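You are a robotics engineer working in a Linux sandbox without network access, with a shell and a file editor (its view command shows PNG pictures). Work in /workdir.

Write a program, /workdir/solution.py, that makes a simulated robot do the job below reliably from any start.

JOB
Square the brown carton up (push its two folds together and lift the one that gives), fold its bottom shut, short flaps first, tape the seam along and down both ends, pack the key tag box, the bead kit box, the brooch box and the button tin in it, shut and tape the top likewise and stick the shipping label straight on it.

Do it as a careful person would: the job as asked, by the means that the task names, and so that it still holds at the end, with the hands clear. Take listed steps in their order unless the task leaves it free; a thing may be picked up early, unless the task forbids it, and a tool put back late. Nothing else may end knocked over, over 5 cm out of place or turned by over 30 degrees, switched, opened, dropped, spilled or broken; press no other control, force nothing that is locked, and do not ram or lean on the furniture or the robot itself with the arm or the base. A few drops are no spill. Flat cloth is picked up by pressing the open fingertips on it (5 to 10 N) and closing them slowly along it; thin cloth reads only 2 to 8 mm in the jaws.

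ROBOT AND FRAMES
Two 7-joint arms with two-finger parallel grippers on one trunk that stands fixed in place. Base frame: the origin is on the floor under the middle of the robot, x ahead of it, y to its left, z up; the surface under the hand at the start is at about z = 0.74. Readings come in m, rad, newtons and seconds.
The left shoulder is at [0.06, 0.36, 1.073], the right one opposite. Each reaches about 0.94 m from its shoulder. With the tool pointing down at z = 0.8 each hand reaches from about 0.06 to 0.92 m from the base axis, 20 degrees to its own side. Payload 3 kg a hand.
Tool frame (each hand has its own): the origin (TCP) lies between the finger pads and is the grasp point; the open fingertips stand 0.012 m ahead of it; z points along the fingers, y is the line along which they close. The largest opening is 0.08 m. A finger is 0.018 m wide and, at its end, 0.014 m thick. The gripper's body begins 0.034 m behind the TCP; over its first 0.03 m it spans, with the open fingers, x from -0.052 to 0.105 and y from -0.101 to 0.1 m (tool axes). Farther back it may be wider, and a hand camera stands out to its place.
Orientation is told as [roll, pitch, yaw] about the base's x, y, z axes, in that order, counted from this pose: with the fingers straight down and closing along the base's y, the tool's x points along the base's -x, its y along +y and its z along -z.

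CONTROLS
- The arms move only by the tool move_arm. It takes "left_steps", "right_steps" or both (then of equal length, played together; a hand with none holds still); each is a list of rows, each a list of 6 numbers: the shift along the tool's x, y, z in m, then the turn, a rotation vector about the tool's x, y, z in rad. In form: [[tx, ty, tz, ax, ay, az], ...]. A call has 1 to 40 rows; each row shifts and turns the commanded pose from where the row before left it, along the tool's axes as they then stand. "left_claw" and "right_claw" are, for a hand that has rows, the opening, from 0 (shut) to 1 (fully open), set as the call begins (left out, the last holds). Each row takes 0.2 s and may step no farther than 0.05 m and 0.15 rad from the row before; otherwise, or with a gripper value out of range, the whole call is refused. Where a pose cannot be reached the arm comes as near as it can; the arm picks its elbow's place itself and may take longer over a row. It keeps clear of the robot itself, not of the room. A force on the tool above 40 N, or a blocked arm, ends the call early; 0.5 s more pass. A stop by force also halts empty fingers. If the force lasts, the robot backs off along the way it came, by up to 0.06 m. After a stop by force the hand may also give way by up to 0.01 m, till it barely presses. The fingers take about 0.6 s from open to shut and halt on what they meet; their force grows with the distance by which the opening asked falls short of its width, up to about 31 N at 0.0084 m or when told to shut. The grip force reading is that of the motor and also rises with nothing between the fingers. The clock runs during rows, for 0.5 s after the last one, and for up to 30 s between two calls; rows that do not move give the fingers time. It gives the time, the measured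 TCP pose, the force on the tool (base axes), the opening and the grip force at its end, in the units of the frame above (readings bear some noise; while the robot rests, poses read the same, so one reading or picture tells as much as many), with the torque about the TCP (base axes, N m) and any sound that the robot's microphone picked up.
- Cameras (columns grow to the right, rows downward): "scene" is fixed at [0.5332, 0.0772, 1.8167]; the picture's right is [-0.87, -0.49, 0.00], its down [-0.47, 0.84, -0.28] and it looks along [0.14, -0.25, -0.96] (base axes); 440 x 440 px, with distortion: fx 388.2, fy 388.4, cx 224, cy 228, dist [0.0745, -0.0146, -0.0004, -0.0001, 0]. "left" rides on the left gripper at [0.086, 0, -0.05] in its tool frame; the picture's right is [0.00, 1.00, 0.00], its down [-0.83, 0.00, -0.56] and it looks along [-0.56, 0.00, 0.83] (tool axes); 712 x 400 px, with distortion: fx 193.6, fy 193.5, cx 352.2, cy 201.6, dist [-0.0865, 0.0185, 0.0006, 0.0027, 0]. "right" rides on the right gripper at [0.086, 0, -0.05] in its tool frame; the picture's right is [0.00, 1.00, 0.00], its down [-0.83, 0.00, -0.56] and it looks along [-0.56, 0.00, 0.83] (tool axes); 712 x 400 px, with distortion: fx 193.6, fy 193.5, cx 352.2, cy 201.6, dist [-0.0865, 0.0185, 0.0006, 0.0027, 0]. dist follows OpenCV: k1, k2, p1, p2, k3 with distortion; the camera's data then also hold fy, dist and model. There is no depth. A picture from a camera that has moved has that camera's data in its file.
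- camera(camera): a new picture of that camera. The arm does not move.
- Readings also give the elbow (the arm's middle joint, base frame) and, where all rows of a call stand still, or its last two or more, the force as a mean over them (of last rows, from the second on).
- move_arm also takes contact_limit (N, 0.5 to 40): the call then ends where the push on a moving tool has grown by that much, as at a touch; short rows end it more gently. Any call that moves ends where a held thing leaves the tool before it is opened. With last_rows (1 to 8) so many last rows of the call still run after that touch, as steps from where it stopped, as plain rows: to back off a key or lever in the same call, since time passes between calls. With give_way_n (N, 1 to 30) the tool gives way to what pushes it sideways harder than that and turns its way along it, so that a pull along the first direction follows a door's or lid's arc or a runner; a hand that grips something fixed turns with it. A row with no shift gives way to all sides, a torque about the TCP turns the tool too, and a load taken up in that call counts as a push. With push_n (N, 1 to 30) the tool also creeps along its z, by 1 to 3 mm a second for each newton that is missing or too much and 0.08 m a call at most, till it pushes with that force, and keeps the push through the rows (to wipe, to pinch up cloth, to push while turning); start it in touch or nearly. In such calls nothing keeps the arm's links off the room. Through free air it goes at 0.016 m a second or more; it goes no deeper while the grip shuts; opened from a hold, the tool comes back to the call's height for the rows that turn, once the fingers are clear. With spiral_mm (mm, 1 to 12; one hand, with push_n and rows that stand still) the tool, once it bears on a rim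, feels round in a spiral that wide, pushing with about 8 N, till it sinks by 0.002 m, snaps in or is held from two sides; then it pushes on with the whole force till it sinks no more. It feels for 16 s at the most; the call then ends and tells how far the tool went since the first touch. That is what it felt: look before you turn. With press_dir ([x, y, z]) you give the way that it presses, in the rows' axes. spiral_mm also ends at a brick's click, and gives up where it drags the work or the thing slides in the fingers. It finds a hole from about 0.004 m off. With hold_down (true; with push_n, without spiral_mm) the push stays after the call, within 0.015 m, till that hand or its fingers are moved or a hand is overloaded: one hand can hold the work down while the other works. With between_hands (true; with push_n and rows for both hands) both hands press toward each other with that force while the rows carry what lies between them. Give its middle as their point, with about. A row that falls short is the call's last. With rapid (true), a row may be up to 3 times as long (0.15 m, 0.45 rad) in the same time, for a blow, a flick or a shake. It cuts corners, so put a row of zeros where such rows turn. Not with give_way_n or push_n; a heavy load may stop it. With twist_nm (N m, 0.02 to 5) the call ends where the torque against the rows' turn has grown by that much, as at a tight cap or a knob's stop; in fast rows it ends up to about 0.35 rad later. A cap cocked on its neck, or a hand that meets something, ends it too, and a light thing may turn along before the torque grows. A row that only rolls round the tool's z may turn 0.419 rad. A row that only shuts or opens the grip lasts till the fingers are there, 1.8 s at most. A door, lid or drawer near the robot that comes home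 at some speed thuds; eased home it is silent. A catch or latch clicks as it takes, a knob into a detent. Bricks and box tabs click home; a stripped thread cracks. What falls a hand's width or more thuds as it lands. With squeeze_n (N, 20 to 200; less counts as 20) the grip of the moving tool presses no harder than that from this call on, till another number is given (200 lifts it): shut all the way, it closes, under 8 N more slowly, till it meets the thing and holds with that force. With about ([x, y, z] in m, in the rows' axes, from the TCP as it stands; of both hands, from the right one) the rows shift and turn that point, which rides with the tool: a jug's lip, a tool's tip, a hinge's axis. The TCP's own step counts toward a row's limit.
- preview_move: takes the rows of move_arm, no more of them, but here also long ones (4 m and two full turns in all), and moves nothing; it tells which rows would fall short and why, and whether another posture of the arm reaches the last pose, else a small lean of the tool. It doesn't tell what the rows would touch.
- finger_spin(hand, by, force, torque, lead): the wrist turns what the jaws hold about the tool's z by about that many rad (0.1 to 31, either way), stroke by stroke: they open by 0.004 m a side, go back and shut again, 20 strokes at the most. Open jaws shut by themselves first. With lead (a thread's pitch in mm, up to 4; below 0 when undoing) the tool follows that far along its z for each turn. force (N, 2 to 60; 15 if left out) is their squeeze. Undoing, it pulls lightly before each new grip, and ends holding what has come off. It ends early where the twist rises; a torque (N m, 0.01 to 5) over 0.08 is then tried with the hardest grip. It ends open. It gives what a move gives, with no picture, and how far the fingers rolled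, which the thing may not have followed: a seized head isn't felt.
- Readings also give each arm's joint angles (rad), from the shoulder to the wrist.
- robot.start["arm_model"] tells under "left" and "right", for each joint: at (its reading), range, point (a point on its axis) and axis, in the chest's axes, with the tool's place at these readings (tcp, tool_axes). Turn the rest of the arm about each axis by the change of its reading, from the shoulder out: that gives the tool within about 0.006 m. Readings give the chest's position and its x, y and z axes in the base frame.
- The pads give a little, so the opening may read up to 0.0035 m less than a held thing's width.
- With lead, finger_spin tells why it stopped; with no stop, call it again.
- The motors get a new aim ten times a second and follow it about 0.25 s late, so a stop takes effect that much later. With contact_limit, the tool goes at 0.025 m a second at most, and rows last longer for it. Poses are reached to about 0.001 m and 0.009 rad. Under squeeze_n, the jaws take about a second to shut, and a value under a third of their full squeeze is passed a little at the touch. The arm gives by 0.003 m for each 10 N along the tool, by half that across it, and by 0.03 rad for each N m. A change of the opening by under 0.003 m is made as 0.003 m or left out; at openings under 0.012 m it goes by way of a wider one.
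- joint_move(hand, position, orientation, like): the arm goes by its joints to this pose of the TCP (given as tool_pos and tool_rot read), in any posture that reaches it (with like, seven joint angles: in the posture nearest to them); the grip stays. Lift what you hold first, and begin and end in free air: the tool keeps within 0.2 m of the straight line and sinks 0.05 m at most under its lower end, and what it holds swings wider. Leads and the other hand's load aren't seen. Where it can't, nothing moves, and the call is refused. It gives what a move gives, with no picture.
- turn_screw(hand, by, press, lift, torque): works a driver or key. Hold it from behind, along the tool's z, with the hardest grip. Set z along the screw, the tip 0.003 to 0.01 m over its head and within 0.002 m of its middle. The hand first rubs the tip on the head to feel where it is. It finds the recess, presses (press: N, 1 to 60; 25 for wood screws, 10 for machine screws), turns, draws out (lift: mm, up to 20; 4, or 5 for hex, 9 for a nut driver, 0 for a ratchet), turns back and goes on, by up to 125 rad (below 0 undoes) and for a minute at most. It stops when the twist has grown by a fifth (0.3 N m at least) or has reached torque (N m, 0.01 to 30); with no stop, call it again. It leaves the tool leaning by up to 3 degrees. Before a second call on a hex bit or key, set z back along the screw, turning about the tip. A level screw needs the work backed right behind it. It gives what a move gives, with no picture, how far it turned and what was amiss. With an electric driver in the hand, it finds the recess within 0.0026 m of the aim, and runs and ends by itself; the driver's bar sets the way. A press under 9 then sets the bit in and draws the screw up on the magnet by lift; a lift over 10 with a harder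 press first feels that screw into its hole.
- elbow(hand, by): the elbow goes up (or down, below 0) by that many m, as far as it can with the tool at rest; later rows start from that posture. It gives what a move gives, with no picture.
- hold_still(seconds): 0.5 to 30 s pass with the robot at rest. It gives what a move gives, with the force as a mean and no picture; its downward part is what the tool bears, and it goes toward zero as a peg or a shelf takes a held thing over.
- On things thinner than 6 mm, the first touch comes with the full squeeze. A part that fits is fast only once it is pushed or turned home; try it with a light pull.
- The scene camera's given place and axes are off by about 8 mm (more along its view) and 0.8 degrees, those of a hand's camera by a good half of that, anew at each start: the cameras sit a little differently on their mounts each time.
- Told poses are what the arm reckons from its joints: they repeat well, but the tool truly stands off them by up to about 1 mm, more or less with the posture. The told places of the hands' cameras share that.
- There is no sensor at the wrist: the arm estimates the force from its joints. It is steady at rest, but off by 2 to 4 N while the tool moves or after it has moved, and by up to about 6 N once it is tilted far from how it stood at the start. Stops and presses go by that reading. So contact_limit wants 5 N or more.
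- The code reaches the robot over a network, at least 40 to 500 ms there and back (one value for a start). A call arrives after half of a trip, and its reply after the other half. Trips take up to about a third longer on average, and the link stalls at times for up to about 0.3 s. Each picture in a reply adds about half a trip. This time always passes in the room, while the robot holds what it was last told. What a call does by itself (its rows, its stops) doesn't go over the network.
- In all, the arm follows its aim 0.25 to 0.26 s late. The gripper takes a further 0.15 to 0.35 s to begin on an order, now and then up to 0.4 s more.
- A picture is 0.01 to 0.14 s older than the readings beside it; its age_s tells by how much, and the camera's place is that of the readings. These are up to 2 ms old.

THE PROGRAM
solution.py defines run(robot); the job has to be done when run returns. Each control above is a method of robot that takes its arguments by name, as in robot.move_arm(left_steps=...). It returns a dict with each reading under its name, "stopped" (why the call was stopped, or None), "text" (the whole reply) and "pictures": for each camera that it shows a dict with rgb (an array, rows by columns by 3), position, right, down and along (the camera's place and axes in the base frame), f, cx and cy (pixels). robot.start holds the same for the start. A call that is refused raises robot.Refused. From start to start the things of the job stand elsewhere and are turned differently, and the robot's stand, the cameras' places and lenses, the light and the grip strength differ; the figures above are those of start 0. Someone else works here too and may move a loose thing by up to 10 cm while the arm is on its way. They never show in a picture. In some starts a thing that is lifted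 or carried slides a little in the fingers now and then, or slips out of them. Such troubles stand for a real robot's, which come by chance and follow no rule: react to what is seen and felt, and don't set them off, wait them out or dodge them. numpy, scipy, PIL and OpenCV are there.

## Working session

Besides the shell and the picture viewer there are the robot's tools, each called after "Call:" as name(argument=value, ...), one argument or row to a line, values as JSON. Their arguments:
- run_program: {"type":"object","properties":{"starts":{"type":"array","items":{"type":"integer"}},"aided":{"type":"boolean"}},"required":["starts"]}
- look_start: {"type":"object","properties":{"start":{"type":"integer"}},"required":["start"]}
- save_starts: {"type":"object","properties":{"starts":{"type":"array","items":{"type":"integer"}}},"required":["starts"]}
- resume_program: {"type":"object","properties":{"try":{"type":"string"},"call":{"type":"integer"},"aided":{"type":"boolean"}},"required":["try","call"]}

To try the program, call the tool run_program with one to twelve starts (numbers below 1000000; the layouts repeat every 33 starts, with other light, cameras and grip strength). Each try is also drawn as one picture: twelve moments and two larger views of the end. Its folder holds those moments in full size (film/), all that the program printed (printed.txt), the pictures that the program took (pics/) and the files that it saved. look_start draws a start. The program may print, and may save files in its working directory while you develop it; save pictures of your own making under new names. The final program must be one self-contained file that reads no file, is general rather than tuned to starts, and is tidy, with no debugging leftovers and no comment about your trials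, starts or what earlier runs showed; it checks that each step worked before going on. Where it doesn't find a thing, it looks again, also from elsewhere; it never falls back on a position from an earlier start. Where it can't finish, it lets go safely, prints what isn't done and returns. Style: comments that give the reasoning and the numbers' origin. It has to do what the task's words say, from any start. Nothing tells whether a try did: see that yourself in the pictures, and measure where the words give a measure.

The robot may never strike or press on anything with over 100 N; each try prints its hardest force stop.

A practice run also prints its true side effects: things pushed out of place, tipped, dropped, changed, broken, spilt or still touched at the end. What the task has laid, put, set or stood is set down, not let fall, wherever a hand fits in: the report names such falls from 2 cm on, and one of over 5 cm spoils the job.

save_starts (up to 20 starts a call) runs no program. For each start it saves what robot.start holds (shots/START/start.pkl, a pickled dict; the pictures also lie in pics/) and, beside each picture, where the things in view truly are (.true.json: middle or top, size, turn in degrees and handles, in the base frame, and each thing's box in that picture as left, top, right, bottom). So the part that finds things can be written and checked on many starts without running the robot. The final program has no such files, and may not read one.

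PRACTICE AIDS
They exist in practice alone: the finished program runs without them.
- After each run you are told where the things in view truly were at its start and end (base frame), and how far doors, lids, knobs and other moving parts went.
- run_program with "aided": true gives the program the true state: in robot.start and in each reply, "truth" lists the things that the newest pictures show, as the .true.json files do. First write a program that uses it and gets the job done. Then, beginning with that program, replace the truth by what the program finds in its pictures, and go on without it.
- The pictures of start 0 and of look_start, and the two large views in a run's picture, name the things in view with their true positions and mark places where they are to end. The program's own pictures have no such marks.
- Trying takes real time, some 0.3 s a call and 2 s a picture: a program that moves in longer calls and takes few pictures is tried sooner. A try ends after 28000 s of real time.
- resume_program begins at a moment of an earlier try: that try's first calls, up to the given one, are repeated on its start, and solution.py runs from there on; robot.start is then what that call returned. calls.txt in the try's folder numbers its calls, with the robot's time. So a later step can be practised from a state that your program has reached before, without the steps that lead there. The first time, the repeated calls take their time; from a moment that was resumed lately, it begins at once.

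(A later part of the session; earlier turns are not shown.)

```bash
cd /workdir; cat src/d_eyes.py
```

```text
# ---------------------------------------------------------------- seeing
# A colour is told by its tint: the logarithms of red over green and of blue over green, less the table's.
# That takes out shade and the camera's colour cast. The tints below were measured on the things.

TINTS = {'table': (0, 0), 'white': (0.125, -0.13), 'brown': (0.34, -0.445), 'green': (-0.15, -0.23),
         'purple': (0.29, 0.23), 'pink': (0.45, 0.01), 'yellow': (0.23, -0.545), 'red': (1.13, -0.23),
         'orange': (0.58, -1.12)}
CELL = 0.005
GRID = np.stack(np.meshgrid(np.arange(0.3, 1.1, CELL), np.arange(-0.85, 0.6, CELL), indexing='ij'), -1)
PADS = vec(0, 0.0325, 0.1018)           # the middle between the open fingers' pads in a rightly set camera's frame
CUBE = np.array([(x, y, z) for x in (-1, 1) for y in (-1, 1) for z in (-1, 1)])


def cell_of(place):
    return tuple(np.round((place - GRID[0, 0]) / CELL).astype(int))


def block(frame, middle, half):
    return at(frame, middle + CUBE * half)


def drum(frame, middle, radius, half):
    return at(frame, [middle + vec(radius * cosd(a), radius * sind(a), z) for a in range(0, 360, 15)
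                      for z in (-half, half)])


def carton_shape(box, skew=0., upper=(0, 0, 0, 0), lower=(0, 0, 0, 0)):
    """The walls and flaps, with the end walls turned by `skew` and the flaps folded in by those angles."""
    panels, across = [], vec(sind(skew), cosd(skew), 0)
    for (x, y), *folds in zip(FLAPS.values(), upper, lower):
        middle = vec(x * (END - CARD / 2), 0, 0) + y * (SIDE - CARD / 2) * across
        along, half = (across, SIDE) if x else (vec(1, 0, 0), END)
        outward = np.cross(along, UP) * (x or -y)
        panels.append(block(box @ pose(middle, axes(UP, along)), 0, (half, CARD / 2, HGT / 2)))
        for fold, up in zip(folds, (UP, -UP)):
            flap = pose(middle + up * HGT / 2, axes(up * cosd(fold) - outward * sind(fold), along))
            panels.append(block(box @ flap, UP * FLAP / 2, (half - CARD, CARD / 2, FLAP / 2)))
    return panels


def flat_shape(flat):
    """The walls, and the flaps, which are a little narrower. It rests 2 degrees open, which lifts the right fold."""
    fold, crease, gap = (LEN + WID) / 2, (LEN - WID) / 2, WID * sind(2)
    return [at(flat, [(x, y, z) for y in (-half, half) for x, z in (
        (-fold - beyond, 0), (-fold - beyond, 2 * CARD), (-crease, 2 * CARD + gap), (fold + beyond, 2 * CARD + gap),
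        (fold + beyond, gap), (crease, 0))]) for beyond, half in ((0.002, HGT / 2), (-0.001, HGT / 2 + FLAP))]


def gun_shape(gun):
    """Handle, roll, the bright plate under them, and the roller with the tape that runs to it."""
    plate = ((-0.042, -0.032), (-0.042, 0.024), (0.068, 0.024), (0.15, -0.046), (0.145, -0.055))
    return [block(gun, HANDLE, (0.0665, 0.011, 0.014)), drum(gun, ROLL, ROLL_RADIUS, 0.025),
            at(gun, [(x, y, z) for x, y in plate for z in (-0.029, -0.027)]),
            np.vstack([drum(gun, ROLLER, ROLLER_RADIUS, 0.027), block(gun, (0.05, -0.04, 0), (0, 0.005, 0.025))])]


class View:
    """A picture from a hand's camera."""

    def __init__(self, hand, picture, mounts, table=None):
        self.hand, self.mounts, self.found = hand, mounts, {}
        self.told = pose(picture['position'], axes(picture['along'], picture['right']))
        self.focal, self.middle = vec(picture['f'], picture['fy']), vec(picture['cx'], picture['cy'])
        self.lens = picture['dist']
        logs = np.log(cv2.GaussianBlur(np.asarray(picture['rgb'], np.float32), (0, 0), 0.7) + 4)
        colours = np.dstack([logs[..., 0] - logs[..., 1], logs[..., 2] - logs[..., 1], logs.mean(2)])
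        if table is None:
            # The table is the bluest of what fills much of the middle of the work area.
            seen = self.read(colours, self.pixels(np.insert(GRID[52:110, 50:250], 2, TABLE, 2))).reshape(-1, 3)
            seen = seen[np.isfinite(seen[:, 0])]
            table = np.median(seen[seen[:, 1] - seen[:, 0] > np.median(seen[:, 1] - seen[:, 0])], 0)
        self.table, self.tint, self.light = table, (colours - table)[..., :2], np.exp(colours[..., 2] - table[2])

    def bearings(self, points, mounts=None):
        """Where the points lie on a plane 1 m before the camera."""
        mount = (mounts or self.mounts)[self.hand]
        local = at(inv(self.told @ placed(PADS + mount[:3], Rotation.from_rotvec(mount[3:]).as_matrix(), PADS)), points)
        return local[..., :2] / np.maximum(local[..., 2:], 1e-3)

    def pixels(self, points, mounts=None):
        x, y = np.moveaxis(self.bearings(points, mounts), -1, 0)
        k1, k2, p1, p2, k3 = self.lens
        r2 = x * x + y * y
        gain = 1 + r2 * (k1 + r2 * (k2 + r2 * k3))
        return self.middle + self.focal * np.stack([x * gain + 2 * p1 * x * y + p2 * (r2 + 2 * x * x),
                                                    y * gain + 2 * p2 * x * y + p1 * (r2 + 2 * y * y)], -1)

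    @staticmethod
    def read(image, pixels):
        """The image's values at a table of pixels; not a number outside it."""
        return cv2.remap(np.asarray(image, np.float32), np.clip(pixels, -9, 9999).astype(np.float32), None,
                         cv2.INTER_LINEAR, borderValue=(np.nan,) * 4)

    def shows(self, colour):
        """Where the picture is nearer to that colour than to any other."""
        if not self.found:
            nearest = np.argmin([((self.tint - tint) ** 2).sum(2) for tint in TINTS.values()], 0)
            self.found = {name: nearest == i for i, name in enumerate(TINTS)}
            # Black has any tint. It is told from shade by being less than half as bright as things near it.
            self.found['black'] = self.light < 0.42 * ndimage.maximum_filter(self.light, 41)
        return self.found[colour]

    def toward(self, *colours):
        """How far each pixel lies on the way from the table's colour to one of those."""
        return np.max([self.tint @ vec(*TINTS[name]) / np.sum(np.square(TINTS[name])) for name in colours], 0)

    def outline(self, solids):
        """Points on the outline of convex solids, as weights of their corners, and the outward directions."""
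        corners, first = np.vstack(solids), np.cumsum([0] + [len(solid) for solid in solids])
        plane = self.bearings(corners) * self.focal
        hulls = [n + cv2.convexHull(plane[n:m].astype(np.float32), returnPoints=False)[:, 0]
                 for n, m in zip(first, first[1:])]
        begin, end = np.concatenate(hulls), np.concatenate([np.roll(hull, -1) for hull in hulls])
        lengths = np.linalg.norm(plane[end] - plane[begin], axis=1) + 1e-9
        outward = (plane[end] - plane[begin])[:, ::-1] * (1, -1) / lengths[:, None]
        counts = np.minimum(np.round(lengths / 4), 60).astype(int)
        edge = np.repeat(np.arange(len(begin)), counts)
        share = ((np.arange(len(edge)) - np.repeat(np.cumsum(counts) - counts, counts) + 0.5) / counts[edge])[:, None]
        ends = np.eye(len(corners))[begin[edge]], np.eye(len(corners))[end[edge]]
        weights = (1 - share) * ends[0] + share * ends[1]
        # A point is on the outline if the place 1.5 pixels outside it lies in no solid.
        beyond = (self.bearings(weights @ corners) * self.focal + 1.5 * outward[edge]) @ outward.T
        beyond -= (plane[begin] * outward).sum(1)
        free = (np.maximum.reduceat(beyond, np.cumsum([0] + [len(hull) for hull in hulls[:-1]]), 1) > 0).all(1)
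        way = self.pixels((weights + 0.01 * (ends[1] - ends[0])) @ corners) - self.pixels(weights @ corners)
        return weights[free], (way[:, ::-1] * (1, -1) / np.linalg.norm(way + 1e-12, axis=1)[:, None])[free]

    def edges(self, solids, evidence, reach):
        """Seeks the edge, where `evidence` falls from 1 to 0, within `reach` steps of each outline point. A step
        is a pixel, or 0.002 m where that is more. Gives the points' weights, their outward steps, by how many
        of those the edges lie out, and how many were sought."""
        weights, outward = self.outline(solids)
        if not len(weights):
            return weights, outward, np.zeros(0), 0
        points, steps = weights @ np.vstack(solids), np.arange(-reach - 3, reach + 4)
        zoom = np.maximum(1, 0.002 * self.focal[0] / np.linalg.norm(points - self.told[:3, 3], axis=1))[:, None]
        profile = self.read(evidence, self.pixels(points)[:, None] + (outward * zoom)[:, None] * steps[:, None])
        stretch = np.lib.stride_tricks.sliding_window_view(profile, 6, 1)
        inner, here, after, outer = stretch[..., :3].max(2), stretch[..., 2], stretch[..., 3], stretch[..., 3:].min(2)
        half = (inner + outer) / 2
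        crossing = (inner > 0.65) & (here >= half) & (after < half) & (outer < 0.3 * np.maximum(inner, 1))
        offsets = np.where(crossing, steps[2:-3] + (here - half) / np.where(crossing, here - after, 1), np.inf)
        offsets = offsets[np.arange(len(offsets)), np.abs(offsets).argmin(1)]
        hit = np.isfinite(offsets)
        return weights[hit], (outward / zoom)[hit], offsets[hit], np.isfinite(profile[:, reach + 3]).sum()

    def misfit(self, solids, evidence):
        """How many outline points lack the thing's colour 3 pixels inside, or still have it 3 pixels outside."""
        weights, outward = self.outline(solids)
        if not len(weights):
            return 0
        pixels = self.pixels(weights @ np.vstack(solids))
        inside, outside = self.read(evidence, np.array([pixels - 3 * outward, pixels + 3 * outward]))
        return np.sum(inside < 0.4) + np.sum(np.abs(outside - 1) < 0.25)


def fit(views, evidence, shape, guess, doubt, reaches=(16, 10, 6, 4, 3, 2), calibrate=False):
    """Changes the numbers `guess`, each uncertain by its `doubt`, till the outline of shape(numbers) lies on the
    edges in the views. Gives the numbers and the share of the outline that lies within a pixel of an edge.
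    One more number is fitted, the fringe that blur adds to an outline, and on demand the cameras' mounts."""
    mounts, size = views[0].mounts, len(guess)
    if calibrate:
        guess, doubt = np.r_[(guess, *mounts.values())], np.r_[doubt, np.tile(np.repeat((0.0002, 0.006), 3), 2)]
    guess, doubt = np.r_[guess, 0], np.r_[doubt, 0.2]
    numbers, support = guess, 0.

    def mounted(trial):
        return dict(zip(HANDS, trial[size:-1].reshape(2, 6))) if calibrate else mounts

    def outwardness(trial):
        corners = np.vstack(shape(trial[:size]))
        return trial[-1] + np.concatenate([(view.pixels(weights @ corners, mounted(trial)) * outward).sum(1)
                                           for view, (weights, outward, _, _) in zip(views, found)])

    for reach in reaches:
        solids = shape(numbers[:size])
        found = [view.edges(solids, image, reach) for view, image in zip(views, evidence)]
        offsets, before = np.concatenate([edges[2] for edges in found]) - numbers[-1], outwardness(numbers)
        if len(offsets) < 8:
            return numbers[:size], 0.
        slopes = np.column_stack([(outwardness(numbers + step) - before) * 100 for step in np.diag(doubt / 100)])
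        change = np.zeros(len(numbers))
        for _ in range(6):
            # Edges far off the outline belong to something else, and weigh little.
            weighted = slopes.T / (1 + ((offsets - slopes @ change) / (reach / 4)) ** 2)
            change = np.linalg.solve(weighted @ slopes + np.eye(len(numbers)),
                                     weighted @ offsets - (numbers - guess) / doubt)
        numbers = numbers + change * doubt
        mounts.update(mounted(numbers))
        support = np.sum(np.abs(offsets - slopes @ change) < 1) / sum(edges[3] for edges in found)
    return numbers[:size], support


def best_fit(views, evidence, shape, guesses, doubt):
    tried = [fit(views, evidence, shape, guess, doubt, (16, 8, 4, 2)) for guess in guesses]
    return fit(views, evidence, shape, max(tried, key=lambda result: result[1])[0], doubt, (4, 3, 2))


def share_of(views, colours, height):
    """For each place of GRID at that height, the share of the views that show one of the colours there."""
    layers = []
    for view in views:
        pixels = view.pixels(np.insert(GRID, 2, height, 2))
        aside, down = np.moveaxis((pixels - view.middle) / view.focal, -1, 0)
        hidden = (down > 0.28) & (np.abs(aside) > 0.28) | (down > 0.8)      # by the open fingers, by the hand
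        hidden |= np.linalg.norm(GRID - view.told[:2, 3], axis=2) > 0.65     # too far off to tell
        layers.append(np.where(hidden, np.nan, view.read(np.any([view.shows(name) for name in colours], 0), pixels)))
    return np.nansum(layers, 0) / np.maximum(np.isfinite(layers).sum(0), 1)


def camera_shift(views):
    """How far the camera of these views sits off its told place. What is dark in all of them is the pads of the
    open fingers, 0.08 m apart; their inner and upper edges give the middle between them."""
    light, view, corners = np.max([view.light for view in views], 0), views[0], []
    for side in (-1, 1):
        left, top = (view.middle + (88 * side - 42, 35)).astype(int)
        window = light[top:top + 100, left:left + 85]
        rows, columns = np.nonzero(
            largest(ndimage.binary_opening(window < 1.45 * np.percentile(window, 6), iterations=2)))
        corners.append((left + side * (side * columns).min(), top + rows.min()))
    rays = cv2.undistortPoints(((corners - view.middle) / view.focal)[:, None], np.eye(3), np.array(view.lens))[:, 0]
    shift = PADS - 0.08 / (rays[1, 0] - rays[0, 0]) * np.r_[rays.mean(0), 1]
    return shift if np.linalg.norm(shift) < 0.018 and abs(rays[1, 1] - rays[0, 1]) < 0.02 else np.zeros(3)


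def largest(mask):
    parts = ndimage.label(mask)[0]
    return parts == np.bincount(parts[mask], minlength=2)[1:].argmax() + 1


def find_table(views):
    """The places of GRID on the table. What lies on it may cut its bare surface into several parts."""
    parts = ndimage.label(ndimage.binary_opening(share_of(views, ['table'], TABLE) > 0.45, iterations=3))[0]
    bare = (parts > 0) & (np.bincount(parts.ravel())[parts] * CELL ** 2 > 0.015)
    hull = cv2.convexHull(np.argwhere(bare)[:, ::-1].astype(np.int32))
    return cv2.fillConvexPoly(np.zeros(bare.shape, np.uint8), hull, 1) > 0


def find_leaflet(views, table, label):
    """The room that the leaflet takes, as a box, if there is one. All views agree on white along its foot."""
    white = (share_of(views, ['white'], TABLE) > 0.75) & ndimage.binary_erosion(table, iterations=4)
    white &= np.linalg.norm(GRID - label[:2, 3], axis=2) > 0.16
    foot = GRID[ndimage.binary_opening(white, np.ones((2, 20)))]        # longer than any label on the goods
    if not len(foot):
        return []
    low, high = foot.min(0), foot.max(0)
    frame = pose((low[0], (low[1] + high[1]) / 2, TABLE), turn((0, 1, 0), 15))      # it leans back
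    return [(frame @ pose((0.15, 0, 0.2)), (0.15, (high[1] - low[1]) / 2, 0.25))]


def patches(views, colour, height, size):
    return ndimage.gaussian_filter(share_of(views, [colour], height), 0.4 * size / CELL)


def peaks(score, region):
    """The two or three places that score best in the region or up to 0.04 m outside it."""
    tops = (score == ndimage.maximum_filter(score, 15)) & ndimage.binary_dilation(region, iterations=8)
    best = np.argsort(-score[tops])[:3]
    return [place for place, value in zip(GRID[tops][best], score[tops][best]) if value >= 0.2 * score[tops].max()]


def located(views, evidence, shape, height, guesses, least, calibrate=False):
    """The level pose at that height in which a rigid shape fits the views, or None if it has less support than
    `least`. Many views agree less well than one, but they don't agree by chance either, so less is asked of them."""
    def placed_shape(numbers):
        return shape(level(*numbers[:2], height, numbers[2]))
    if not guesses:
        return None
    numbers, support = best_fit(views, evidence, placed_shape, guesses, (0.03, 0.03, 20))
    if calibrate and support > 0.1:
        numbers, support = fit(views, evidence, placed_shape, numbers, (0.03, 0.03, 20), calibrate=True)
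    return level(*numbers[:2], height, numbers[2]) if support >= least / len(views) ** 0.25 else None


def find_flat(views, table, known=None):
    """The flat carton. When it is found for the first time, the cameras' mounts are fitted along with it."""
    evidence = [view.toward('brown') for view in views]
    places = peaks(patches(views, 'brown', TABLE + 0.01, 0.25), table)[:1]
    flat = located(views, evidence, flat_shape, TABLE,
                   [(*place, yaw) for place in places for yaw in range(-180, 0, 15)], 0.15)
    if flat is None:
        return None

    # The dark slits between the upper flaps lie a short wall's width from the fold that gives.
    def slit_light(frame):
        points = at(frame, [[((WID - LEN) / 2 + x, y, 0.012) for x in sweep(-0.008, 0.008, 0.001)]
                            for y in (-0.11, -0.09, -0.07, 0.07, 0.09, 0.11)])
        lines = np.vstack([view.read(view.light, view.pixels(points)) for view in views])
        return np.nanmean(lines.min(1) / lines.max(1))
    flat = min((flat, flat @ level(0, 0, 0, 180)), key=slit_light if known is None else partial(angle_between, known))
    return located(views, evidence, flat_shape, TABLE, [(*flat[:2, 3], heading(flat[:3, 0]))], 0.3, known is None)


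def good_shape(name, half, good):
    """The tin's side mirrors the table; only the yellow paper on its lid stands out."""
    return [drum(good, UP * half[2], 0.0235, 0.0003) if name == 'button tin' else block(good, 0, half)]


def good_evidence(views, name):
    """Where the views show one of the goods. A box has a white label, and a lamp's glare on its edge is white, too."""
    colour = GOODS[name][0]
    return [view.toward(colour) if name == 'button tin'
            else ndimage.gaussian_filter(1. * view.shows(colour) + view.shows('white'), 0.7) for view in views]


def find_good(views, table, name, half):
    """One of the goods as it lies on the table with those half sizes."""
    places = peaks(patches(views, GOODS[name][0], TABLE + 1.6 * half[2], 2 * half[0]), table)
    return located(views, good_evidence(views, name), partial(good_shape, name, half), TABLE + half[2],
                   [(*place, yaw) for place in places
                    for yaw in range(-90, 90, 180 if name == 'button tin' else 20)], 0.6)


def find_fallen_good(views, table, name):
    """One of the goods however it lies or leans."""
    def frame(numbers):
        return pose(numbers[:3], Rotation.from_rotvec(numbers[3:], degrees=True).as_matrix())
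    colour, half = GOODS[name]
    heights = TABLE + sweep(0.02, 0.1, 0.01)
    # A patch of that colour counts for less if there is more round it, as on a wall.
    score = np.array([patches(views, colour, z, half[1]) - patches(views, colour, z, 0.15) for z in heights])
    middles = [(*place, heights[score[(slice(None), *cell_of(place))].argmax()])
               for place in peaks(score.max(0), ndimage.binary_erosion(table, iterations=10))]
    # A box looks the same after a half turn, so turns of up to a quarter either way are enough.
    guesses = [(*middle, *spin) for middle in middles for spin in product(sweep(-72, 72, 36), repeat=3)]
    if not guesses:
        return None
    numbers, support = best_fit(views, good_evidence(views, name),
                                lambda numbers: good_shape(name, half, frame(numbers)),
                                guesses, (0.02, 0.02, 0.02, 15, 15, 15))
    return frame(numbers) if support >= 0.55 else None


def find_gun(views, table):
    rolls = peaks(patches(views, 'orange', TABLE + 0.04, 0.11) * patches(views, 'red', TABLE + 0.055, 0.07), table)
    guesses = [(*(roll - (turn(UP, yaw) @ ROLL)[:2]), yaw) for roll in rolls[:1] for yaw in range(-180, 180, 15)]
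    return located(views, [1.3 * view.toward('red', 'orange') for view in views], lambda gun: gun_shape(gun)[:2],
                   TABLE + GUN_MIDDLE, guesses, 0.42)


def find_fallen_gun(views, table):
    """The gun however it lies or stands. Its handle is one of the straight bars on which the views agree to be red."""
    def frame(numbers):
        return placed(numbers[:3], Rotation.from_euler('ZYX', numbers[3:], degrees=True).as_matrix(), HANDLE)
    heights = TABLE + sweep(0.02, 0.25, 0.01)
    red = np.dstack([share_of(views, ['red', 'pink'], height) * table for height in heights])
    cells = np.argwhere(red > max(red.max() - 0.4, 0.3))
    if not len(cells):
        return None
    middles = np.c_[GRID[tuple(cells[:, :2].T)], heights[cells[:, 2]]][::len(cells) // 1500 + 1]
    reds = [ndimage.gaussian_filter(1. * view.shows('red') + view.shows('pink'), 2) for view in views]

    def redness(yaw, pitch):
        bars = middles[:, None] + np.outer(sweep(-0.06, 0.06, 0.012), frame((0, 0, 0, yaw, pitch, 0))[:3, 0])
        return np.nansum([view.read(image, view.pixels(bars)) for view, image in zip(views, reds)], (0, 2))
    ways = list(product(range(0, 180, 10), range(-60, 61, 15)))
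    scores, guesses, upside_down = np.array([redness(*way) for way in ways]), [], []
    for _ in range(3):
        way, best = np.unravel_index(scores.argmax(), scores.shape)
        (yaw, pitch), middle = ways[way], middles[best]
        guesses += [(*middle, *ahead, roll) for ahead in ((yaw, pitch), (yaw + 180, -pitch))
                    for roll in range(0, 360, 30)]
        upside_down += [(*middle[:2], TABLE + 0.017, yaw, -4, 177) for yaw in range(0, 360, 20)]    # as it rests then
        scores[:, np.linalg.norm(middles - middle, axis=1) < 0.07] = 0
    # Handle and roll are found by their colours, unless the plate lies on top and hides half of them.
    # Only the whole outline tells surely which way up they are.
    coloured, doubt = [1.3 * view.toward('red', 'orange') for view in views], (0.02, 0.02, 0.02, 10, 10, 15)
    rough = [fit(views, coloured, lambda numbers: gun_shape(frame(numbers))[:2], guess, doubt, (16, 8, 4))[0]
             for guess in guesses]
    numbers, support = best_fit(views, [np.linalg.norm(view.tint, axis=2) / 0.24 for view in views],
                                lambda numbers: gun_shape(frame(numbers)), rough + upside_down, doubt)
    sunk = TABLE - gun_points(frame(numbers))[:, 2].min()
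    return raised(frame(numbers), max(sunk, 0)) if support >= 0.4 and sunk < 0.015 else None


def find_label(views, table):
    """The label on its feeder, with x running away from the robot: the feeder holds the near end out."""
    blank, dark = patches(views, 'white', LABEL_HEIGHT, 0.05), patches(views, 'black', LABEL_HEIGHT, 0.11)
    places = peaks(blank ** 3 * dark ** 1.5, table)
    # Closing the print up leaves a blank sheet, and the feeder has a third of the paper's brightness.
    sheets = [ndimage.grey_closing(view.light, 3) for view in views]
    evidence = [(sheet / ndimage.maximum_filter(sheet, 15) - 0.33) / 0.67 for sheet in sheets]
    return located(views, evidence, lambda frame: [block(frame, 0, (*LABEL, 0.0002))], LABEL_HEIGHT,
                   [(*place, yaw) for place in places for yaw in range(-75, 90, 15)], 0.5)


def find_carton(views, frame_of, guess, uppers, lower):
    """The squared-up carton near the level pose `guess`; frame_of(level pose, skew) gives the box's frame, and
    `uppers` are the ways in which the upper flaps may stand, the likeliest first. Gives the level pose, the skew
    and the flaps' angles, or None."""
    def shape(numbers):
        return carton_shape(frame_of(level(*numbers[:2], guess[2, 3], numbers[2]), numbers[3]), numbers[3],
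                            numbers[4:], lower)
    evidence, doubt = [view.toward('brown') for view in views], (0.03, 0.03, 15, 8, 5, 5, 5, 5)

    def best_way(place):
        # A flap that stands before other card hardly shows in the outline, and then the likeliest way counts.
        # The grain accounts for up to 6 points of misfit, a short flap's edge in the wrong place for about 20.
        tried = [fit(views, evidence, shape, np.r_[place, upper], doubt) for upper in uppers]
        misfits = [sum(view.misfit(shape(numbers), image) for view, image in zip(views, evidence))
                   for numbers, _ in tried]
        misfits[0] -= 10
        return tried[np.argmin(misfits)]
    first = np.r_[guess[:2, 3], heading(guess[:3, 0]), 0]
    numbers, support = best_way(first)
    if support < 0.4:
        guesses = [np.r_[first + (x, y, 0, 0), upper] for upper in uppers
                   for x in sweep(-0.1, 0.1, 0.05) for y in sweep(-0.1, 0.1, 0.05)]
        numbers, support = best_way(best_fit(views, evidence, shape, guesses, doubt)[0][:4])
    return (level(*numbers[:2], guess[2, 3], numbers[2]), numbers[3], numbers[4:]) if support >= 0.3 else None


def tape_on(views, box, line):
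    """The share of a line on the box, given by x and z, that has tape on both sides. Tape is redder than the card
    by 0.2, except where a lamp is mirrored in it, which is never at the same place in two views."""
    points = at(box, [[(x, y + aside, z) for x, z in line] for y in (-0.009, 0.009, -0.05, 0.05)
                      for aside in sweep(-0.006, 0.006, 0.002)])       # bands, as a shaded wall is grainy
    reds = [view.read(view.tint[..., 0], view.pixels(points)).reshape(4, -1, len(line)).mean(1) for view in views]
    return np.any([red[:2] > red[2:] + 0.07 for red in reds], 0).mean()


def taped(views, hand, box):
    """Whether tape lies on that hand's half of the seam, and 4 cm down the end wall, which only that hand sees."""
    end = OUTWARD[hand]
    return min(tape_on(views.values(), box, [(end * x, TOP) for x in sweep(0, 0.1, 0.01)]),
               tape_on([views[hand]], box, [(end * END, TOP - down) for down in sweep(0.012, 0.04, 0.004)])) > 0.85


def in_box(view, box, name):
    """How many square millimetres of the box's opening show the colour of one of the goods."""
    x, y = np.meshgrid(sweep(-0.085, 0.085, 0.001), sweep(-0.068, 0.068, 0.001))
    layer = view.read(view.shows(GOODS[name][0]), view.pixels(at(box, np.dstack([x, y, 0 * x + HGT / 2]))))
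    return ndimage.binary_opening(layer > 0.5).sum()


def on_feeder(view, label):
    """Whether the label is still in its place. The bare feeder is half as bright as the table, paper is brighter."""
    points = [[(x, y, 0) for x in sweep(-0.02, 0.05, 0.005)] for y in sweep(-0.03, 0.03, 0.005)]
    return np.nanmedian(view.read(view.light, view.pixels(at(label, points)))) > 0.8


def find_stuck_label(views, goal):
    """The label on the box. Paper and print are bluer than card and tape."""
    card, paper = TINTS['brown'][1], TINTS['white'][1]
    return located(views, [np.clip((view.tint[..., 1] - card) / (paper - card), 0, 1) for view in views],
                   lambda frame: [block(frame, 0, (*LABEL, 0.0002))], goal[2, 3],
                   [(*goal[:2, 3], heading(goal[:3, 0]))], 0.5)
```

```bash
cd /workdir; sed -n 1,480p src/e_job.py
```

```text
# ---------------------------------------------------------------- the job

# The hand's body just fits between the short flaps, so the goods go in a row across the middle, two high.
# For each: the grasp's offset and lean, which let the camera clear the near rim, then its y, what it lies on,
# and how high over that or over the table it is brought there.
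PACKING = (('bead kit box', 0.029, 8, 0.03, None, 0.015), ('brooch box', 0, 12, -0.046, None, 0.019),
           ('key tag box', 0.029, 8, 0.031, 'bead kit box', 0.008), ('button tin', 0, 12, -0.045, 'brooch box', 0.008))


class Job:
    """The steps of the job. Each goes on from the state that it finds, so that it can be tried again."""

    def __init__(self, robot):
        self.robot, self.arms = robot, Arms(robot)
        self.mounts = {hand: np.zeros(6) for hand in HANDS}
        self.views = {hand: View(hand, robot.start['pictures'][hand], self.mounts) for hand in HANDS}      # the newest
        self.site = vec(0.62, -0.11)        # where both arms have most freedom for all that is done to the carton
        self.box, self.bottom = None, 0     # its frame, and how far the lower flaps are folded in
        self.flaps, self.former = np.zeros(4), []       # the upper flaps' angles, and those that they may still have
        self.inside = {}                    # how much the open box showed of each of the goods' colours
        self.gun_state = 'at home'          # or 'in use', or 'astray'
        self.missed = []                    # grips on the fallen gun that have not worked
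        self.half = {name: half for name, (_, half) in GOODS.items()}       # the goods' half sizes as they lie
        self.handled = None                 # the one of the goods that was gone for and isn't put down yet

    def steps(self):
        return (('looking at the table', self.survey), ('making room', self.make_room),
                ('squaring the carton up', self.square_up), ('standing it bottom up', self.stand_up),
                ('folding the bottom', self.fold), ('taping the bottom', self.tape),
                ('turning it over', self.turn_over), ('packing', self.pack), ('folding the top', self.fold),
                ('taping the top', self.tape), ('labelling', self.stick_label))

    def attempt(self, name, step):
        """Tries a step till it works, and gives whether it did. It bears with a dozen slips, or four other troubles."""
        troubles = 0
        while troubles < 12:
            try:
                if troubles and self.box is not None:
                    self.measure_box()
                step()
                return True
            except Trouble as trouble:
                print('Trouble in %s: %s' % (name, trouble))
                troubles += 1 if isinstance(trouble, Slipped) else 3
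                self.let_go()
        return False

    def let_go(self):
        """Puts down what the hands hold, and draws them back from what they touch."""
        arms = self.arms
        with suppress(Trouble):
            if arms.holds('right') and self.gun_state == 'in use':
                arms.move({'right': raised(arms.measured('right'), 0.08)}, step=0.01)
                self.put_gun()
        for hand in HANDS:
            with suppress(Trouble):
                if arms.holds(hand):
                    self.set_down([raised(arms.aim[hand], TABLE + 0.015 - arms.aim[hand][2, 3])], hand)
            if arms.aim[hand][2, 3] < SAFE_HEIGHT - 0.01:
                with suppress(Trouble):
                    arms.grip({hand: arms.width(hand) + 0.014})
                with suppress(Trouble):
                    back = backed(arms.aim[hand], 0.03)
                    arms.move({hand: [back, raised(back, 0.06)]}, step=0.01)

    # ------------------------------------------------------------ looking and feeling

    def picture(self, hand):
        picture = self.robot.camera(camera=hand)['pictures'][hand]
        self.views[hand] = View(hand, picture, self.mounts, self.views[hand].table)
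        return self.views[hand]

    def look(self, poses):
        with suppress(Hindered):        # a picture from wherever the hand has got to is of use as well
            self.arms.prepare_all({hand: [T] * 2 for hand, T in poses.items()}, self.site)
            self.arms.move(poses, opening={hand: 0.08 for hand in poses})
        return [self.picture(hand) for hand in poses]

    def retire(self, hand):
        """Takes a hand out of the other one's way, to where its camera still has the site in view."""
        watching = shifted(view_pose(vec(*self.site, ON_FLAPS), 55 * OUTWARD[hand]), (-0.08, -0.28 * OUTWARD[hand], 0))
        if distance(self.arms.aim[hand], watching) > 0.01:
            self.arms.prepare(hand, [watching] * 2)
            self.arms.grip({hand: 0.08})

    def seek(self, name, find, hands, near, round_by=0.):
        """Looks for a thing where it was last seen, and then from farther off and from other sides."""
        for azimuths, away in (((-55, 55 + round_by), 0.42), ((-40, 40), 0.56), ((-95, 95), 0.5)):
            found = find(self.look({hand: view_pose(near[:3, 3], azimuths[HANDS.index(hand)], away) for hand in hands}))
            if found is not None:
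                return found
        raise Trouble('the %s is not to be seen' % name)

    def locate(self, name, find, hand, places, away):
        """Looks round one place after the other for a thing that has fallen. What is seen far off the pictures'
        middle is looked at again."""
        for _ in range(6):
            place, *places = places
            found = find([self.look({hand: view_pose(vec(*place, TABLE + 0.04), azimuth * OUTWARD[hand], away)})[0]
                          for azimuth in (-20, 35, 90)], self.table)
            if found is not None and np.linalg.norm(found[:2, 3] - place) < 0.13:
                return found
            places = places + [place] if found is None else [found[:2, 3]] + places
        raise Trouble('the %s is not to be seen' % name)

    def approach(self, name, find, place, plan, avoid=()):
        """Brings the hands to the first poses of the paths plan(place), which are over the thing, and looks at
        it again from there. If it has been moved, begins anew. Gives the thing's place."""
        for _ in range(4):
            paths = plan(place)
            self.arms.prepare_all(paths, self.site, avoid)
            self.arms.move({hand: path[0] for hand, path in paths.items()}, opening={hand: 0.08 for hand in paths})
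            seen = find([self.picture(hand) for hand in paths])
            if seen is not None and distance(seen, place) < 0.012 and angle_between(seen, place) < 8:
                return seen
            place = self.seek(name, find, list(paths), place) if seen is None else seen
        raise Trouble('the %s does not stay in place' % name)

    def feel(self, hand, direction, force, give, reach):
        """Goes on in that direction till the hand pushes with `force`, and gives how far that was. `give` is how
        far the hand yields to a newton."""
        self.arms.move({hand: self.arms.aim[hand]}, dwell=1)
        free, gone = self.arms.force(hand), 0.
        for _ in range(20):
            missing = force - (free - self.arms.force(hand)) @ direction
            if abs(missing) < 1.5:
                return gone
            step = min(missing * give, 0.004)
            gone += step
            if gone > reach:
                break
            self.arms.move({hand: shifted(self.arms.aim[hand], step * direction)}, dwell=2)
        raise Trouble('the %s hand does not feel what it should press on' % hand)

    def rake(self, hand, path, avoid=()):
        """Presses on a thing with 10 N and takes it along: the fingertips grip it better than the table."""
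        self.arms.prepare(hand, path, avoid)
        self.arms.move({hand: path[:3]}, opening={hand: 0}, step=0.015)
        last = raised(path[-1], 0.005 - self.feel(hand, -UP, 10, 0.0004, 0.025))
        self.arms.move({hand: [last, raised(last, 0.05)]}, step=0.008)

    def expect(self, flaps, angle):
        """Notes the angle at which those upper flaps are to rest. Till they are seen, they may also stand as before."""
        self.former.append(self.flaps)
        self.flaps = np.where([flap in flaps for flap in FLAPS], angle, self.flaps)

    def see_box(self, views):
        def on_its_side(floor, skew):
            return rolled(raised(floor, CARD / 2 + (SIDE - CARD / 2) * cosd(skew)), 90)
        if self.box[2, 2] < 0.5:
            found = find_carton(views, on_its_side, level(*self.box[:2, 3], TABLE, heading(self.box[:3, 0])),
                                [np.zeros(4)], [self.bottom] * 4)
            if found is None:
                return None
            if abs(found[1]) > 20:
                raise Trouble('the carton does not stay square')
            self.box = on_its_side(found[0], 0)
        else:
            found = find_carton(views, lambda box, skew: box, self.box, [self.flaps] + self.former, [self.bottom] * 4)
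            if found is None:
                return None
            # A flap that hasn't been bent yet stands more truly upright than it can be measured, a short one above all.
            self.box, self.flaps, self.former = found[0], found[2] * (np.abs(found[2]) > (25, 25, 9, 9)), []
        return self.box

    def measure_box(self, hands=HANDS):
        """The box is light and yields a little to every touch. A hand that is not named looks on from where it is.
        The right hand goes round with the box, to keep its end in view."""
        def find(views):
            return self.see_box(views + [self.picture(hand) for hand in HANDS if hand not in hands])
        round_by = np.clip(heading(self.box[:3, 0]) - WORK_YAW, 0, 35)
        return self.seek('carton', find, hands, raised(self.box, 0.02), round_by)

    def see_flat(self, views):
        return find_flat(views, self.table, self.flat)

    def survey(self):
        """Finds the things. The flat carton, seen from three sides by each hand, also shows how the cameras sit."""
        views = list(self.views.values())
        for x, away in ((0.65, 0.46), (0.58, 0.56)):
            for y, azimuth in ((0.3, 0), (0.05, 50), (0, 100)):
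                views += self.look({hand: view_pose(vec(x, -0.15 - y * OUTWARD[hand], TABLE),
                                                    azimuth * OUTWARD[hand], away)
                                    for hand in HANDS})
            for hand in HANDS:
                self.mounts[hand] = np.r_[camera_shift([view for view in views if view.hand == hand]), 0, 0, 0]
            self.table = find_table(views)
            self.flat = find_flat(views, self.table)
            self.goods = {name: find_good(views, self.table, name, self.half[name]) for name in GOODS}
            self.gun, self.label = find_gun(views, self.table), find_label(views, self.table)
            things = {'flat carton': self.flat, 'tape gun': self.gun, 'label': self.label, **self.goods}
            missing = [name for name, place in things.items() if place is None]
            if not missing:
                break
        else:
            raise Trouble('not to be seen: ' + ', '.join(missing))
        columns = self.table[:, (GRID[0, :, 1] > -0.35) & (GRID[0, :, 1] < 0)]
        self.front = GRID[0, 0, 0] + CELL * np.median(columns.argmax(0))
        self.leaflet = find_leaflet(views, self.table, self.label)
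        self.arms.fixtures = self.fixtures()

    # ------------------------------------------------------------ making room

    def fixtures(self):
        """What has to stay where it is, as boxes: the feeder, the gun and the leaflet."""
        return [(self.label @ pose((0.014, 0, -0.04)), (0.071, 0.06, 0.04)),
                (self.gun @ pose((0.066, 0, 0)), (0.087, 0.0625, GUN_MIDDLE)),
                (self.gun @ pose(HANDLE), (0.0665, 0.012, 0.015))] + self.leaflet

    def bulk(self):
        """The standing box with its flaps, as a box."""
        return self.box, (END, SIDE, TOP + FLAP)

    def others(self, *names):
        """All that is on the table, as boxes, but for the named goods. The box's near flap may stand out."""
        carton = (self.flat, (0.187, 0.126, 0.008)) if self.box is None else (self.box, (END, SIDE + FLAP, TOP + FLAP))
        return self.fixtures() + [carton] + [(T, self.half[name]) for name, T in self.goods.items()
                                             if name not in names]

    def make_room(self):
        work, taping = work_points(), gun_points(tape_way(level(0, 0, ON_BOTTOM, TAPE_YAW))[0]) - 0.1 * UP

        def drawback(site):
            # The carton must stand on the table, and the left hand reaches 0.77 m with the fingers down.
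            lack = (self.front + 0.095 - site[0], np.linalg.norm(site - SHOULDER['left'][:2]) - 0.77,
                    0.012 - clearance(work + (*site, 0), self.fixtures()),
                    0.012 - clearance(taping + (*site, 0), self.leaflet))
            return 10 * np.maximum(lack, 0).sum() + np.linalg.norm(site - self.site)
        self.site = min((vec(x, y) for x in sweep(0.5, 0.7, 0.01) for y in sweep(-0.22, 0.02, 0.01)), key=drawback)
        self.settle()
        moved = []
        for _ in range(10):
            way = self.flat_way(self.flat)
            self.needed = np.vstack([np.vstack([work, taping]) + (*self.site, 0)]
                                    + [flat_points(T) for T in densify(way, 0.03, 10)])
            in_the_way = [name for name, place in self.goods.items()
                          if name not in moved and clearance(self.needed, [(place, self.half[name])]) < 0.02]
            if in_the_way:
                in_the_way.sort(key=lambda name: -self.grasps(name)[0][0])
                self.retire('right')
                self.put_aside(*in_the_way)
                moved.append(in_the_way[0])
            elif distance(self.flat, way[-1]) > 0.015 or angle_between(self.flat, way[-1]) > 6:
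                self.drag()
            else:
                return
        raise Trouble('the flat carton does not come to its place')

    def flat_way(self, flat):
        """The shortest way to the site that keeps off the fixtures; it is turned at one place on the way."""
        def drawback(way):
            lack = [0.015 - clearance(flat_points(T), self.fixtures()) for T in densify(way, 0.04, 15)]
            return 10 * np.maximum(lack, 0).sum() + sum(map(distance, way, way[1:]))
        places = [flat[:2, 3], self.site] + [(x, y) for x in self.front + sweep(0.09, 0.27, 0.03)
                                             for y in sweep(-0.28, 0, 0.035)]
        return min(([flat, level(*place, TABLE, heading(flat[:3, 0])), level(*place, TABLE, WORK_YAW),
                     level(*self.site, TABLE, WORK_YAW)] for place in places), key=drawback)

    def drag(self):
        """Both hands press on the flat carton with 10 N and take it along: they grip it better than the table."""
        def plan(flat):
            way = self.flat_way(flat)
            yaw = heading(flat[:3, 0])
            by = wrap(WORK_YAW - yaw)
            first = np.clip(np.mean(DRAG_RANGE) - by / 2, *DRAG_RANGE)
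            last = np.clip(first + by, *DRAG_RANGE)
            # Where the left hand would have to stretch, both go toward it, as far as they stay on the carton.
            stretch = (SHOULDER['left'] - at(level(*flat[:3, 3], first), (-DRAG_REACH, 0, 0))) * (1, 1, 0)
            room = np.maximum(vec(0.165, 0.105, 0) - DRAG_REACH * np.abs(turn(UP, first - yaw)[:, 0]), 0)
            aside = np.clip(max(0, np.linalg.norm(stretch) - 0.7) * unit(stretch) @ flat[:3, :3], -room, room)
            frames = [level(*(T[:3, 3] + turn(UP, yaw + now - first) @ aside), now)
                      for T, now in zip(way, (first, first, last, last))]
            frames = densify(frames if abs(last - first - by) < 1 else frames[:3], 0.05, 6)
            return {hand: [drag_pose(hand, frames[0], 0.1), drag_pose(hand, frames[0], 0.012)]
                    + [drag_pose(hand, T, -0.004) for T in frames] + [drag_pose(hand, frames[-1], 0.05)]
                    for hand in HANDS}
        paths = plan(self.approach('flat carton', self.see_flat, self.flat, plan))
        self.arms.move({hand: path[1] for hand, path in paths.items()}, opening={hand: 0 for hand in HANDS}, step=0.02)
        self.arms.move({hand: path[2] for hand, path in paths.items()}, step=0.005)
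        self.flat = level(*self.site, TABLE, WORK_YAW)
        self.arms.move({hand: path[3:] for hand, path in paths.items()}, step=0.015, spin=5)
        self.flat = self.seek('flat carton', self.see_flat, HANDS, self.flat)

    def grasps(self, name, choices=None, shift=0):
        """Grasps on one of the goods, or on it after a shift. They come best first, each with its merit: room round
        the hand, and plainness."""
        half, rated = self.half[name], []
        spins = range(0, 360, 30 if name == 'button tin' else 180)
        offsets = (0, 0.02, -0.02) if half[0] > 0.04 else (0,)
        choices = choices or [(offset, depth, lean, tilt) for offset in offsets for depth in (0.018, 0.012)
                              for lean in (0, 20, -20) for tilt in (0, 12, -12, 22, -22)]
        things, points = self.others(name), hand_points(2 * half[1] + 0.016)
        for spin in spins:
            for offset, depth, lean, tilt in choices:
                grasp = grasp_pose(half, spin, offset, depth, lean, tilt)
                tool = shifted(self.goods[name], shift) @ grasp
                room = min(clearance(at(tool, points), things), at(tool, points)[:, 2].min() - TABLE, 0.008)
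                awkward = abs(lean) / 20 + abs(tilt) / 8 + abs(offset) / 0.02 + abs(depth - 0.018) / 0.01 + tool[0, 0]
                rated.append((room - 0.0007 * awkward, grasp))
        return sorted(rated, key=lambda entry: -entry[0])

    def best_grasp(self, name, choices, onward):
        """The merit of the best grasp that the arm can make, the grasp and its path; onward(grasp) is what follows."""
        for merit, grasp in self.grasps(name, choices)[:40]:
            tool = self.goods[name] @ grasp
            path = [raised(tool, 0.075), tool, raised(tool, 0.06)] + onward(grasp)
            if merit > -0.004 and self.arms.ease('left', path) > 0.1:
                return merit, grasp, path
        return -1, None, None

    def pick(self, name, choices, onward):
        """Takes one of the goods up with the left hand, and gives the grasp."""
        chosen, self.handled = [], name

        def find(views):
            found = find_good(views, self.table, name, self.half[name])
            if found is None:
                return None
            # Of the turns in which the thing looks the same, keep the one that it was known by.
            spin = wrap(heading(found[:3, 0]) - heading(self.goods[name][:3, 0]), 180) * (name != 'button tin')
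            return level(*found[:3, 3], heading(self.goods[name][:3, 0]) + spin)

        def plan(place):
            self.goods[name] = place
            _, grasp, path = self.best_grasp(name, choices, onward)
            if grasp is None:
                raise Trouble('the %s cannot be grasped where it lies' % name)
            chosen.append(grasp)
            return {'left': path}

        self.goods[name] = self.approach(name, find, self.goods[name], plan)
        tool = self.goods[name] @ chosen[-1]
        self.arms.move({'left': raised(tool, 0.03)}, opening={'left': 2 * self.half[name][1] + 0.016}, step=0.02)
        # If it has been moved since that look, a finger may land on it; 15 N are less than the lightest grip.
        self.arms.move({'left': tool}, step=0.005, contact_limit=15)
        if distance(self.arms.aim['left'], tool) > 0.005:
            raise Slipped('the fingers do not get down beside the %s' % name)
        self.take_hold(name)
        self.arms.move({'left': raised(tool, 0.06)}, step=0.015)
        return chosen[-1]

    def take_hold(self, name):
        self.arms.grip({'left': 0}, squeeze_n=20)
        if abs(self.arms.width('left') - 2 * self.half[name][1]) > 0.006:
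            raise Slipped('the %s is not in the hand' % name)

    def free_place(self, name, *following):
        """A place for one of the goods that is near by and leaves places for those that follow."""
        half = vec(0.045, 0.03, 0.017)      # the largest of the goods' sizes
        places = np.array([(x, y) for x in sweep(self.front + 0.06, 0.8, 0.015) for y in sweep(0.08, 0.46, 0.02)])
        around = np.array([(x, y, 0) for x in sweep(-0.045, 0.045, 0.015) for y in sweep(-0.03, 0.03, 0.015)])
        hand = at(grasp_pose(self.half[name], 0, 0, 0.012), hand_points(0.076))

        def lack(place, things):
            # It must lie on the table, outside the room that the work needs, and be easy to take up again.
            good = level(*place, TABLE + half[2], 0)
            return np.maximum((0.1 * (not self.table[cell_of(place + (0, 0.055))]),
                               0.03 - clearance(self.needed, [(good, half)]),
                               0.012 - clearance(at(good, np.vstack([around, hand])), things),
                               np.linalg.norm(place - SHOULDER['left'][:2]) - 0.73), 0).sum()
        now, later = (np.array([lack(place, things) for place in places])
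                      for things in (self.others(name), self.others(name, *following)))
        taken = np.maximum(0.105 - np.abs(places[:, None] - places).max(2), 0)

        def drawback(first):
            total, left = now[first], later + taken[first]
            for _ in following:
                total, left = total + left.min(), left + taken[left.argmin()]
            return 30 * total + np.linalg.norm(places[first] - self.goods[name][:2, 3])
        return places[min(range(len(places)), key=drawback)]

    def put_aside(self, name, *following):
        for _ in range(3):
            if self.best_grasp(name, None, lambda grasp: [])[1] is None:
                self.draw_out(name)
        half, others, place = self.half[name], self.others(name), self.free_place(name, *following)

        def goal(grasp):
            return min((level(*place, TABLE + half[2], yaw)
                        for yaw in range(0, 360, 30 if name == 'button tin' else 180)),
                       key=lambda good: (good @ grasp)[0, 0])

        grasp = self.pick(name, None, lambda grasp: [raised(goal(grasp) @ grasp, 0.06), goal(grasp) @ grasp])
        # It is carried low, in case it slips, unless that takes it too near to the feeder.
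        way = [raised(T, 0.06) for T in (self.goods[name], goal(grasp))]
        if min(clearance(np.vstack([block(T, 0, half), at(T @ grasp, hand_points(0.08))]), others)
               for T in densify(way)) < 0.015:
            way = [raised(T, 0.05) for T in way]
        self.arms.move({'left': [T @ grasp for T in way] + [raised(goal(grasp) @ grasp, 0.025)]}, step=0.03)
        self.set_down([raised(goal(grasp) @ grasp, -0.003)])
        self.goods[name], self.handled = goal(grasp), None
        self.arms.move({'left': raised(self.arms.aim['left'], 0.06)}, step=0.02)

    def draw_out(self, name):
        """Slides one of the goods away from where it lies too far off or too near to others for a grasp."""
        good, half, things = self.goods[name], self.half[name], self.others(name)
        surface = at(good, [(x, y, -0.01) for x in sweep(-half[0], half[0], 0.015)
                            for y in sweep(-half[1], half[1], 0.015)])
        round_about = [vec(cosd(angle), sind(angle)) for angle in range(0, 360, 20)]

        def drawback(way):
            place = good[:2, 3] + way[:2]
            lack = (0.003 - clearance(np.vstack([surface + share * way for share in sweep(0.2, 1, 0.2)]), things),
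                    0.008 - self.grasps(name, [(0, 0.012, 0, 0)], way)[0][0], self.front + 0.05 - place[0],
                    0.1 * (not self.table[cell_of(place + (0, 0.045))]),
                    np.linalg.norm(place - SHOULDER['left'][:2]) - 0.73)
            return np.maximum(lack, 0) @ (3, 1, 3, 3, 0.5) + 0.05 * np.linalg.norm(way)

        def room(path):
            return min(clearance(np.vstack([at(T, hand_points(0)) for T in densify(path)]), things), 0.008)
        way = min((length * vec(*ahead, 0) for ahead in round_about for length in (0.04, 0.07, 0.1)), key=drawback)
        paths = [raking_path(at(good, UP * half[2]) + 0.008 * unit(way), lean, camera, way)
                 for lean in (0, 25, 45) for camera in round_about]
        for path in sorted(paths, key=room, reverse=True):
            if room(path) > 0 and self.arms.ease('left', path) > 0.1:
                self.handled = name
                self.rake('left', path)
                self.goods[name] = shifted(good, way)
                return self.settle()
        raise Trouble('the %s is out of reach' % name)

    def settle(self):
        """Sees how the one of the goods has come to rest that was lost, and nudges it till it lies on the table.
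        The box is high enough to pack it on a narrow side, too."""
        name = self.handled
        if name not in self.goods:
            return
        half, near = GOODS[name][1], self.goods[name][:2, 3]
        self.retire('right')
        for _ in range(6):
            good = self.locate(name, partial(find_fallen_good, name=name), 'left', [near, self.site + (0, 0.25)], 0.34)
            up = np.abs(good[2, :3]).argmax()
            if abs(good[2, up]) > cosd(15) and good[2, 3] - TABLE - 0.012 < half[up] <= 0.03:
                order = ([2, 1, 0], [0, 2, 1], [0, 1, 2])[up]
                self.goods[name] = level(*good[:2, 3], TABLE + half[up], heading(good[:3, order[0]]))
                self.half[name], self.handled = half[order], None
                return
            near = self.nudge(name, good)
        raise Trouble('the %s does not lie flat' % name)

    def nudge(self, name, good):
        """Pushes near the top of a thing that stands on end, leans or lies on others. Gives where it should fall."""
        half, things = GOODS[name][1], self.others(name)
        corners = block(good, 0, half)
        height = max(corners[:, 2].max() - 0.012, TABLE + 0.02)

        def choice(way, yaw):
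            ahead = vec(cosd(way), sind(way), 0)
            reach = np.ptp(corners @ ahead) / 2 + 0.014
            first, last = (placed((*(good[:3, 3] + (gone - reach) * ahead)[:2], height),
                                  turn(UP, yaw) @ DOWN, FINGERTIP)
                           for gone in (-0.012, 0.05))
            fallen = level(*(good[:3, 3] + 0.055 * ahead)[:2], TABLE + half[2], heading(good[:3, 0]))
            room = (clearance(np.vstack([at(T, hand_points(0)) for T in densify([first, last])]), things),
                    clearance(block(fallen, 0, half), things), (fallen[0, 3] - self.front - 0.06) / 2)
            # It tips over most easily along its thin way.
            merit = 3 * min(room[0], 0.005) + np.minimum(room[1:], 0.02).sum() + 0.05 * abs(ahead @ good[:3, 2])
            return merit - 1e-5 * abs(yaw), [raised(first, 0.06), first, last, raised(last, 0.06)], fallen[:2, 3]
        for _, path, place in sorted((choice(way, yaw) for way in range(0, 360, 20) for yaw in (-90, -45, 0, 45)),
                                     key=lambda entry: -entry[0]):
            if self.arms.ease('left', path) > 0.1:
                self.arms.prepare('left', path)
                self.arms.move({'left': path[0]}, opening={'left': 0})
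                self.arms.move({'left': path[1:3]}, step=0.005, contact_limit=10)
                self.arms.move({'left': raised(self.arms.aim['left'], 0.06)}, step=0.015)
                return place
        raise Trouble('the %s is out of reach' % name)

    def set_down(self, path, hand='left'):
        self.arms.move({hand: path}, step=0.0025, contact_limit=6)
        self.arms.grip({hand: self.arms.width(hand) + 0.014})

    # ------------------------------------------------------------ the carton

    def square_up(self):
        if self.flat is None:
            return
```

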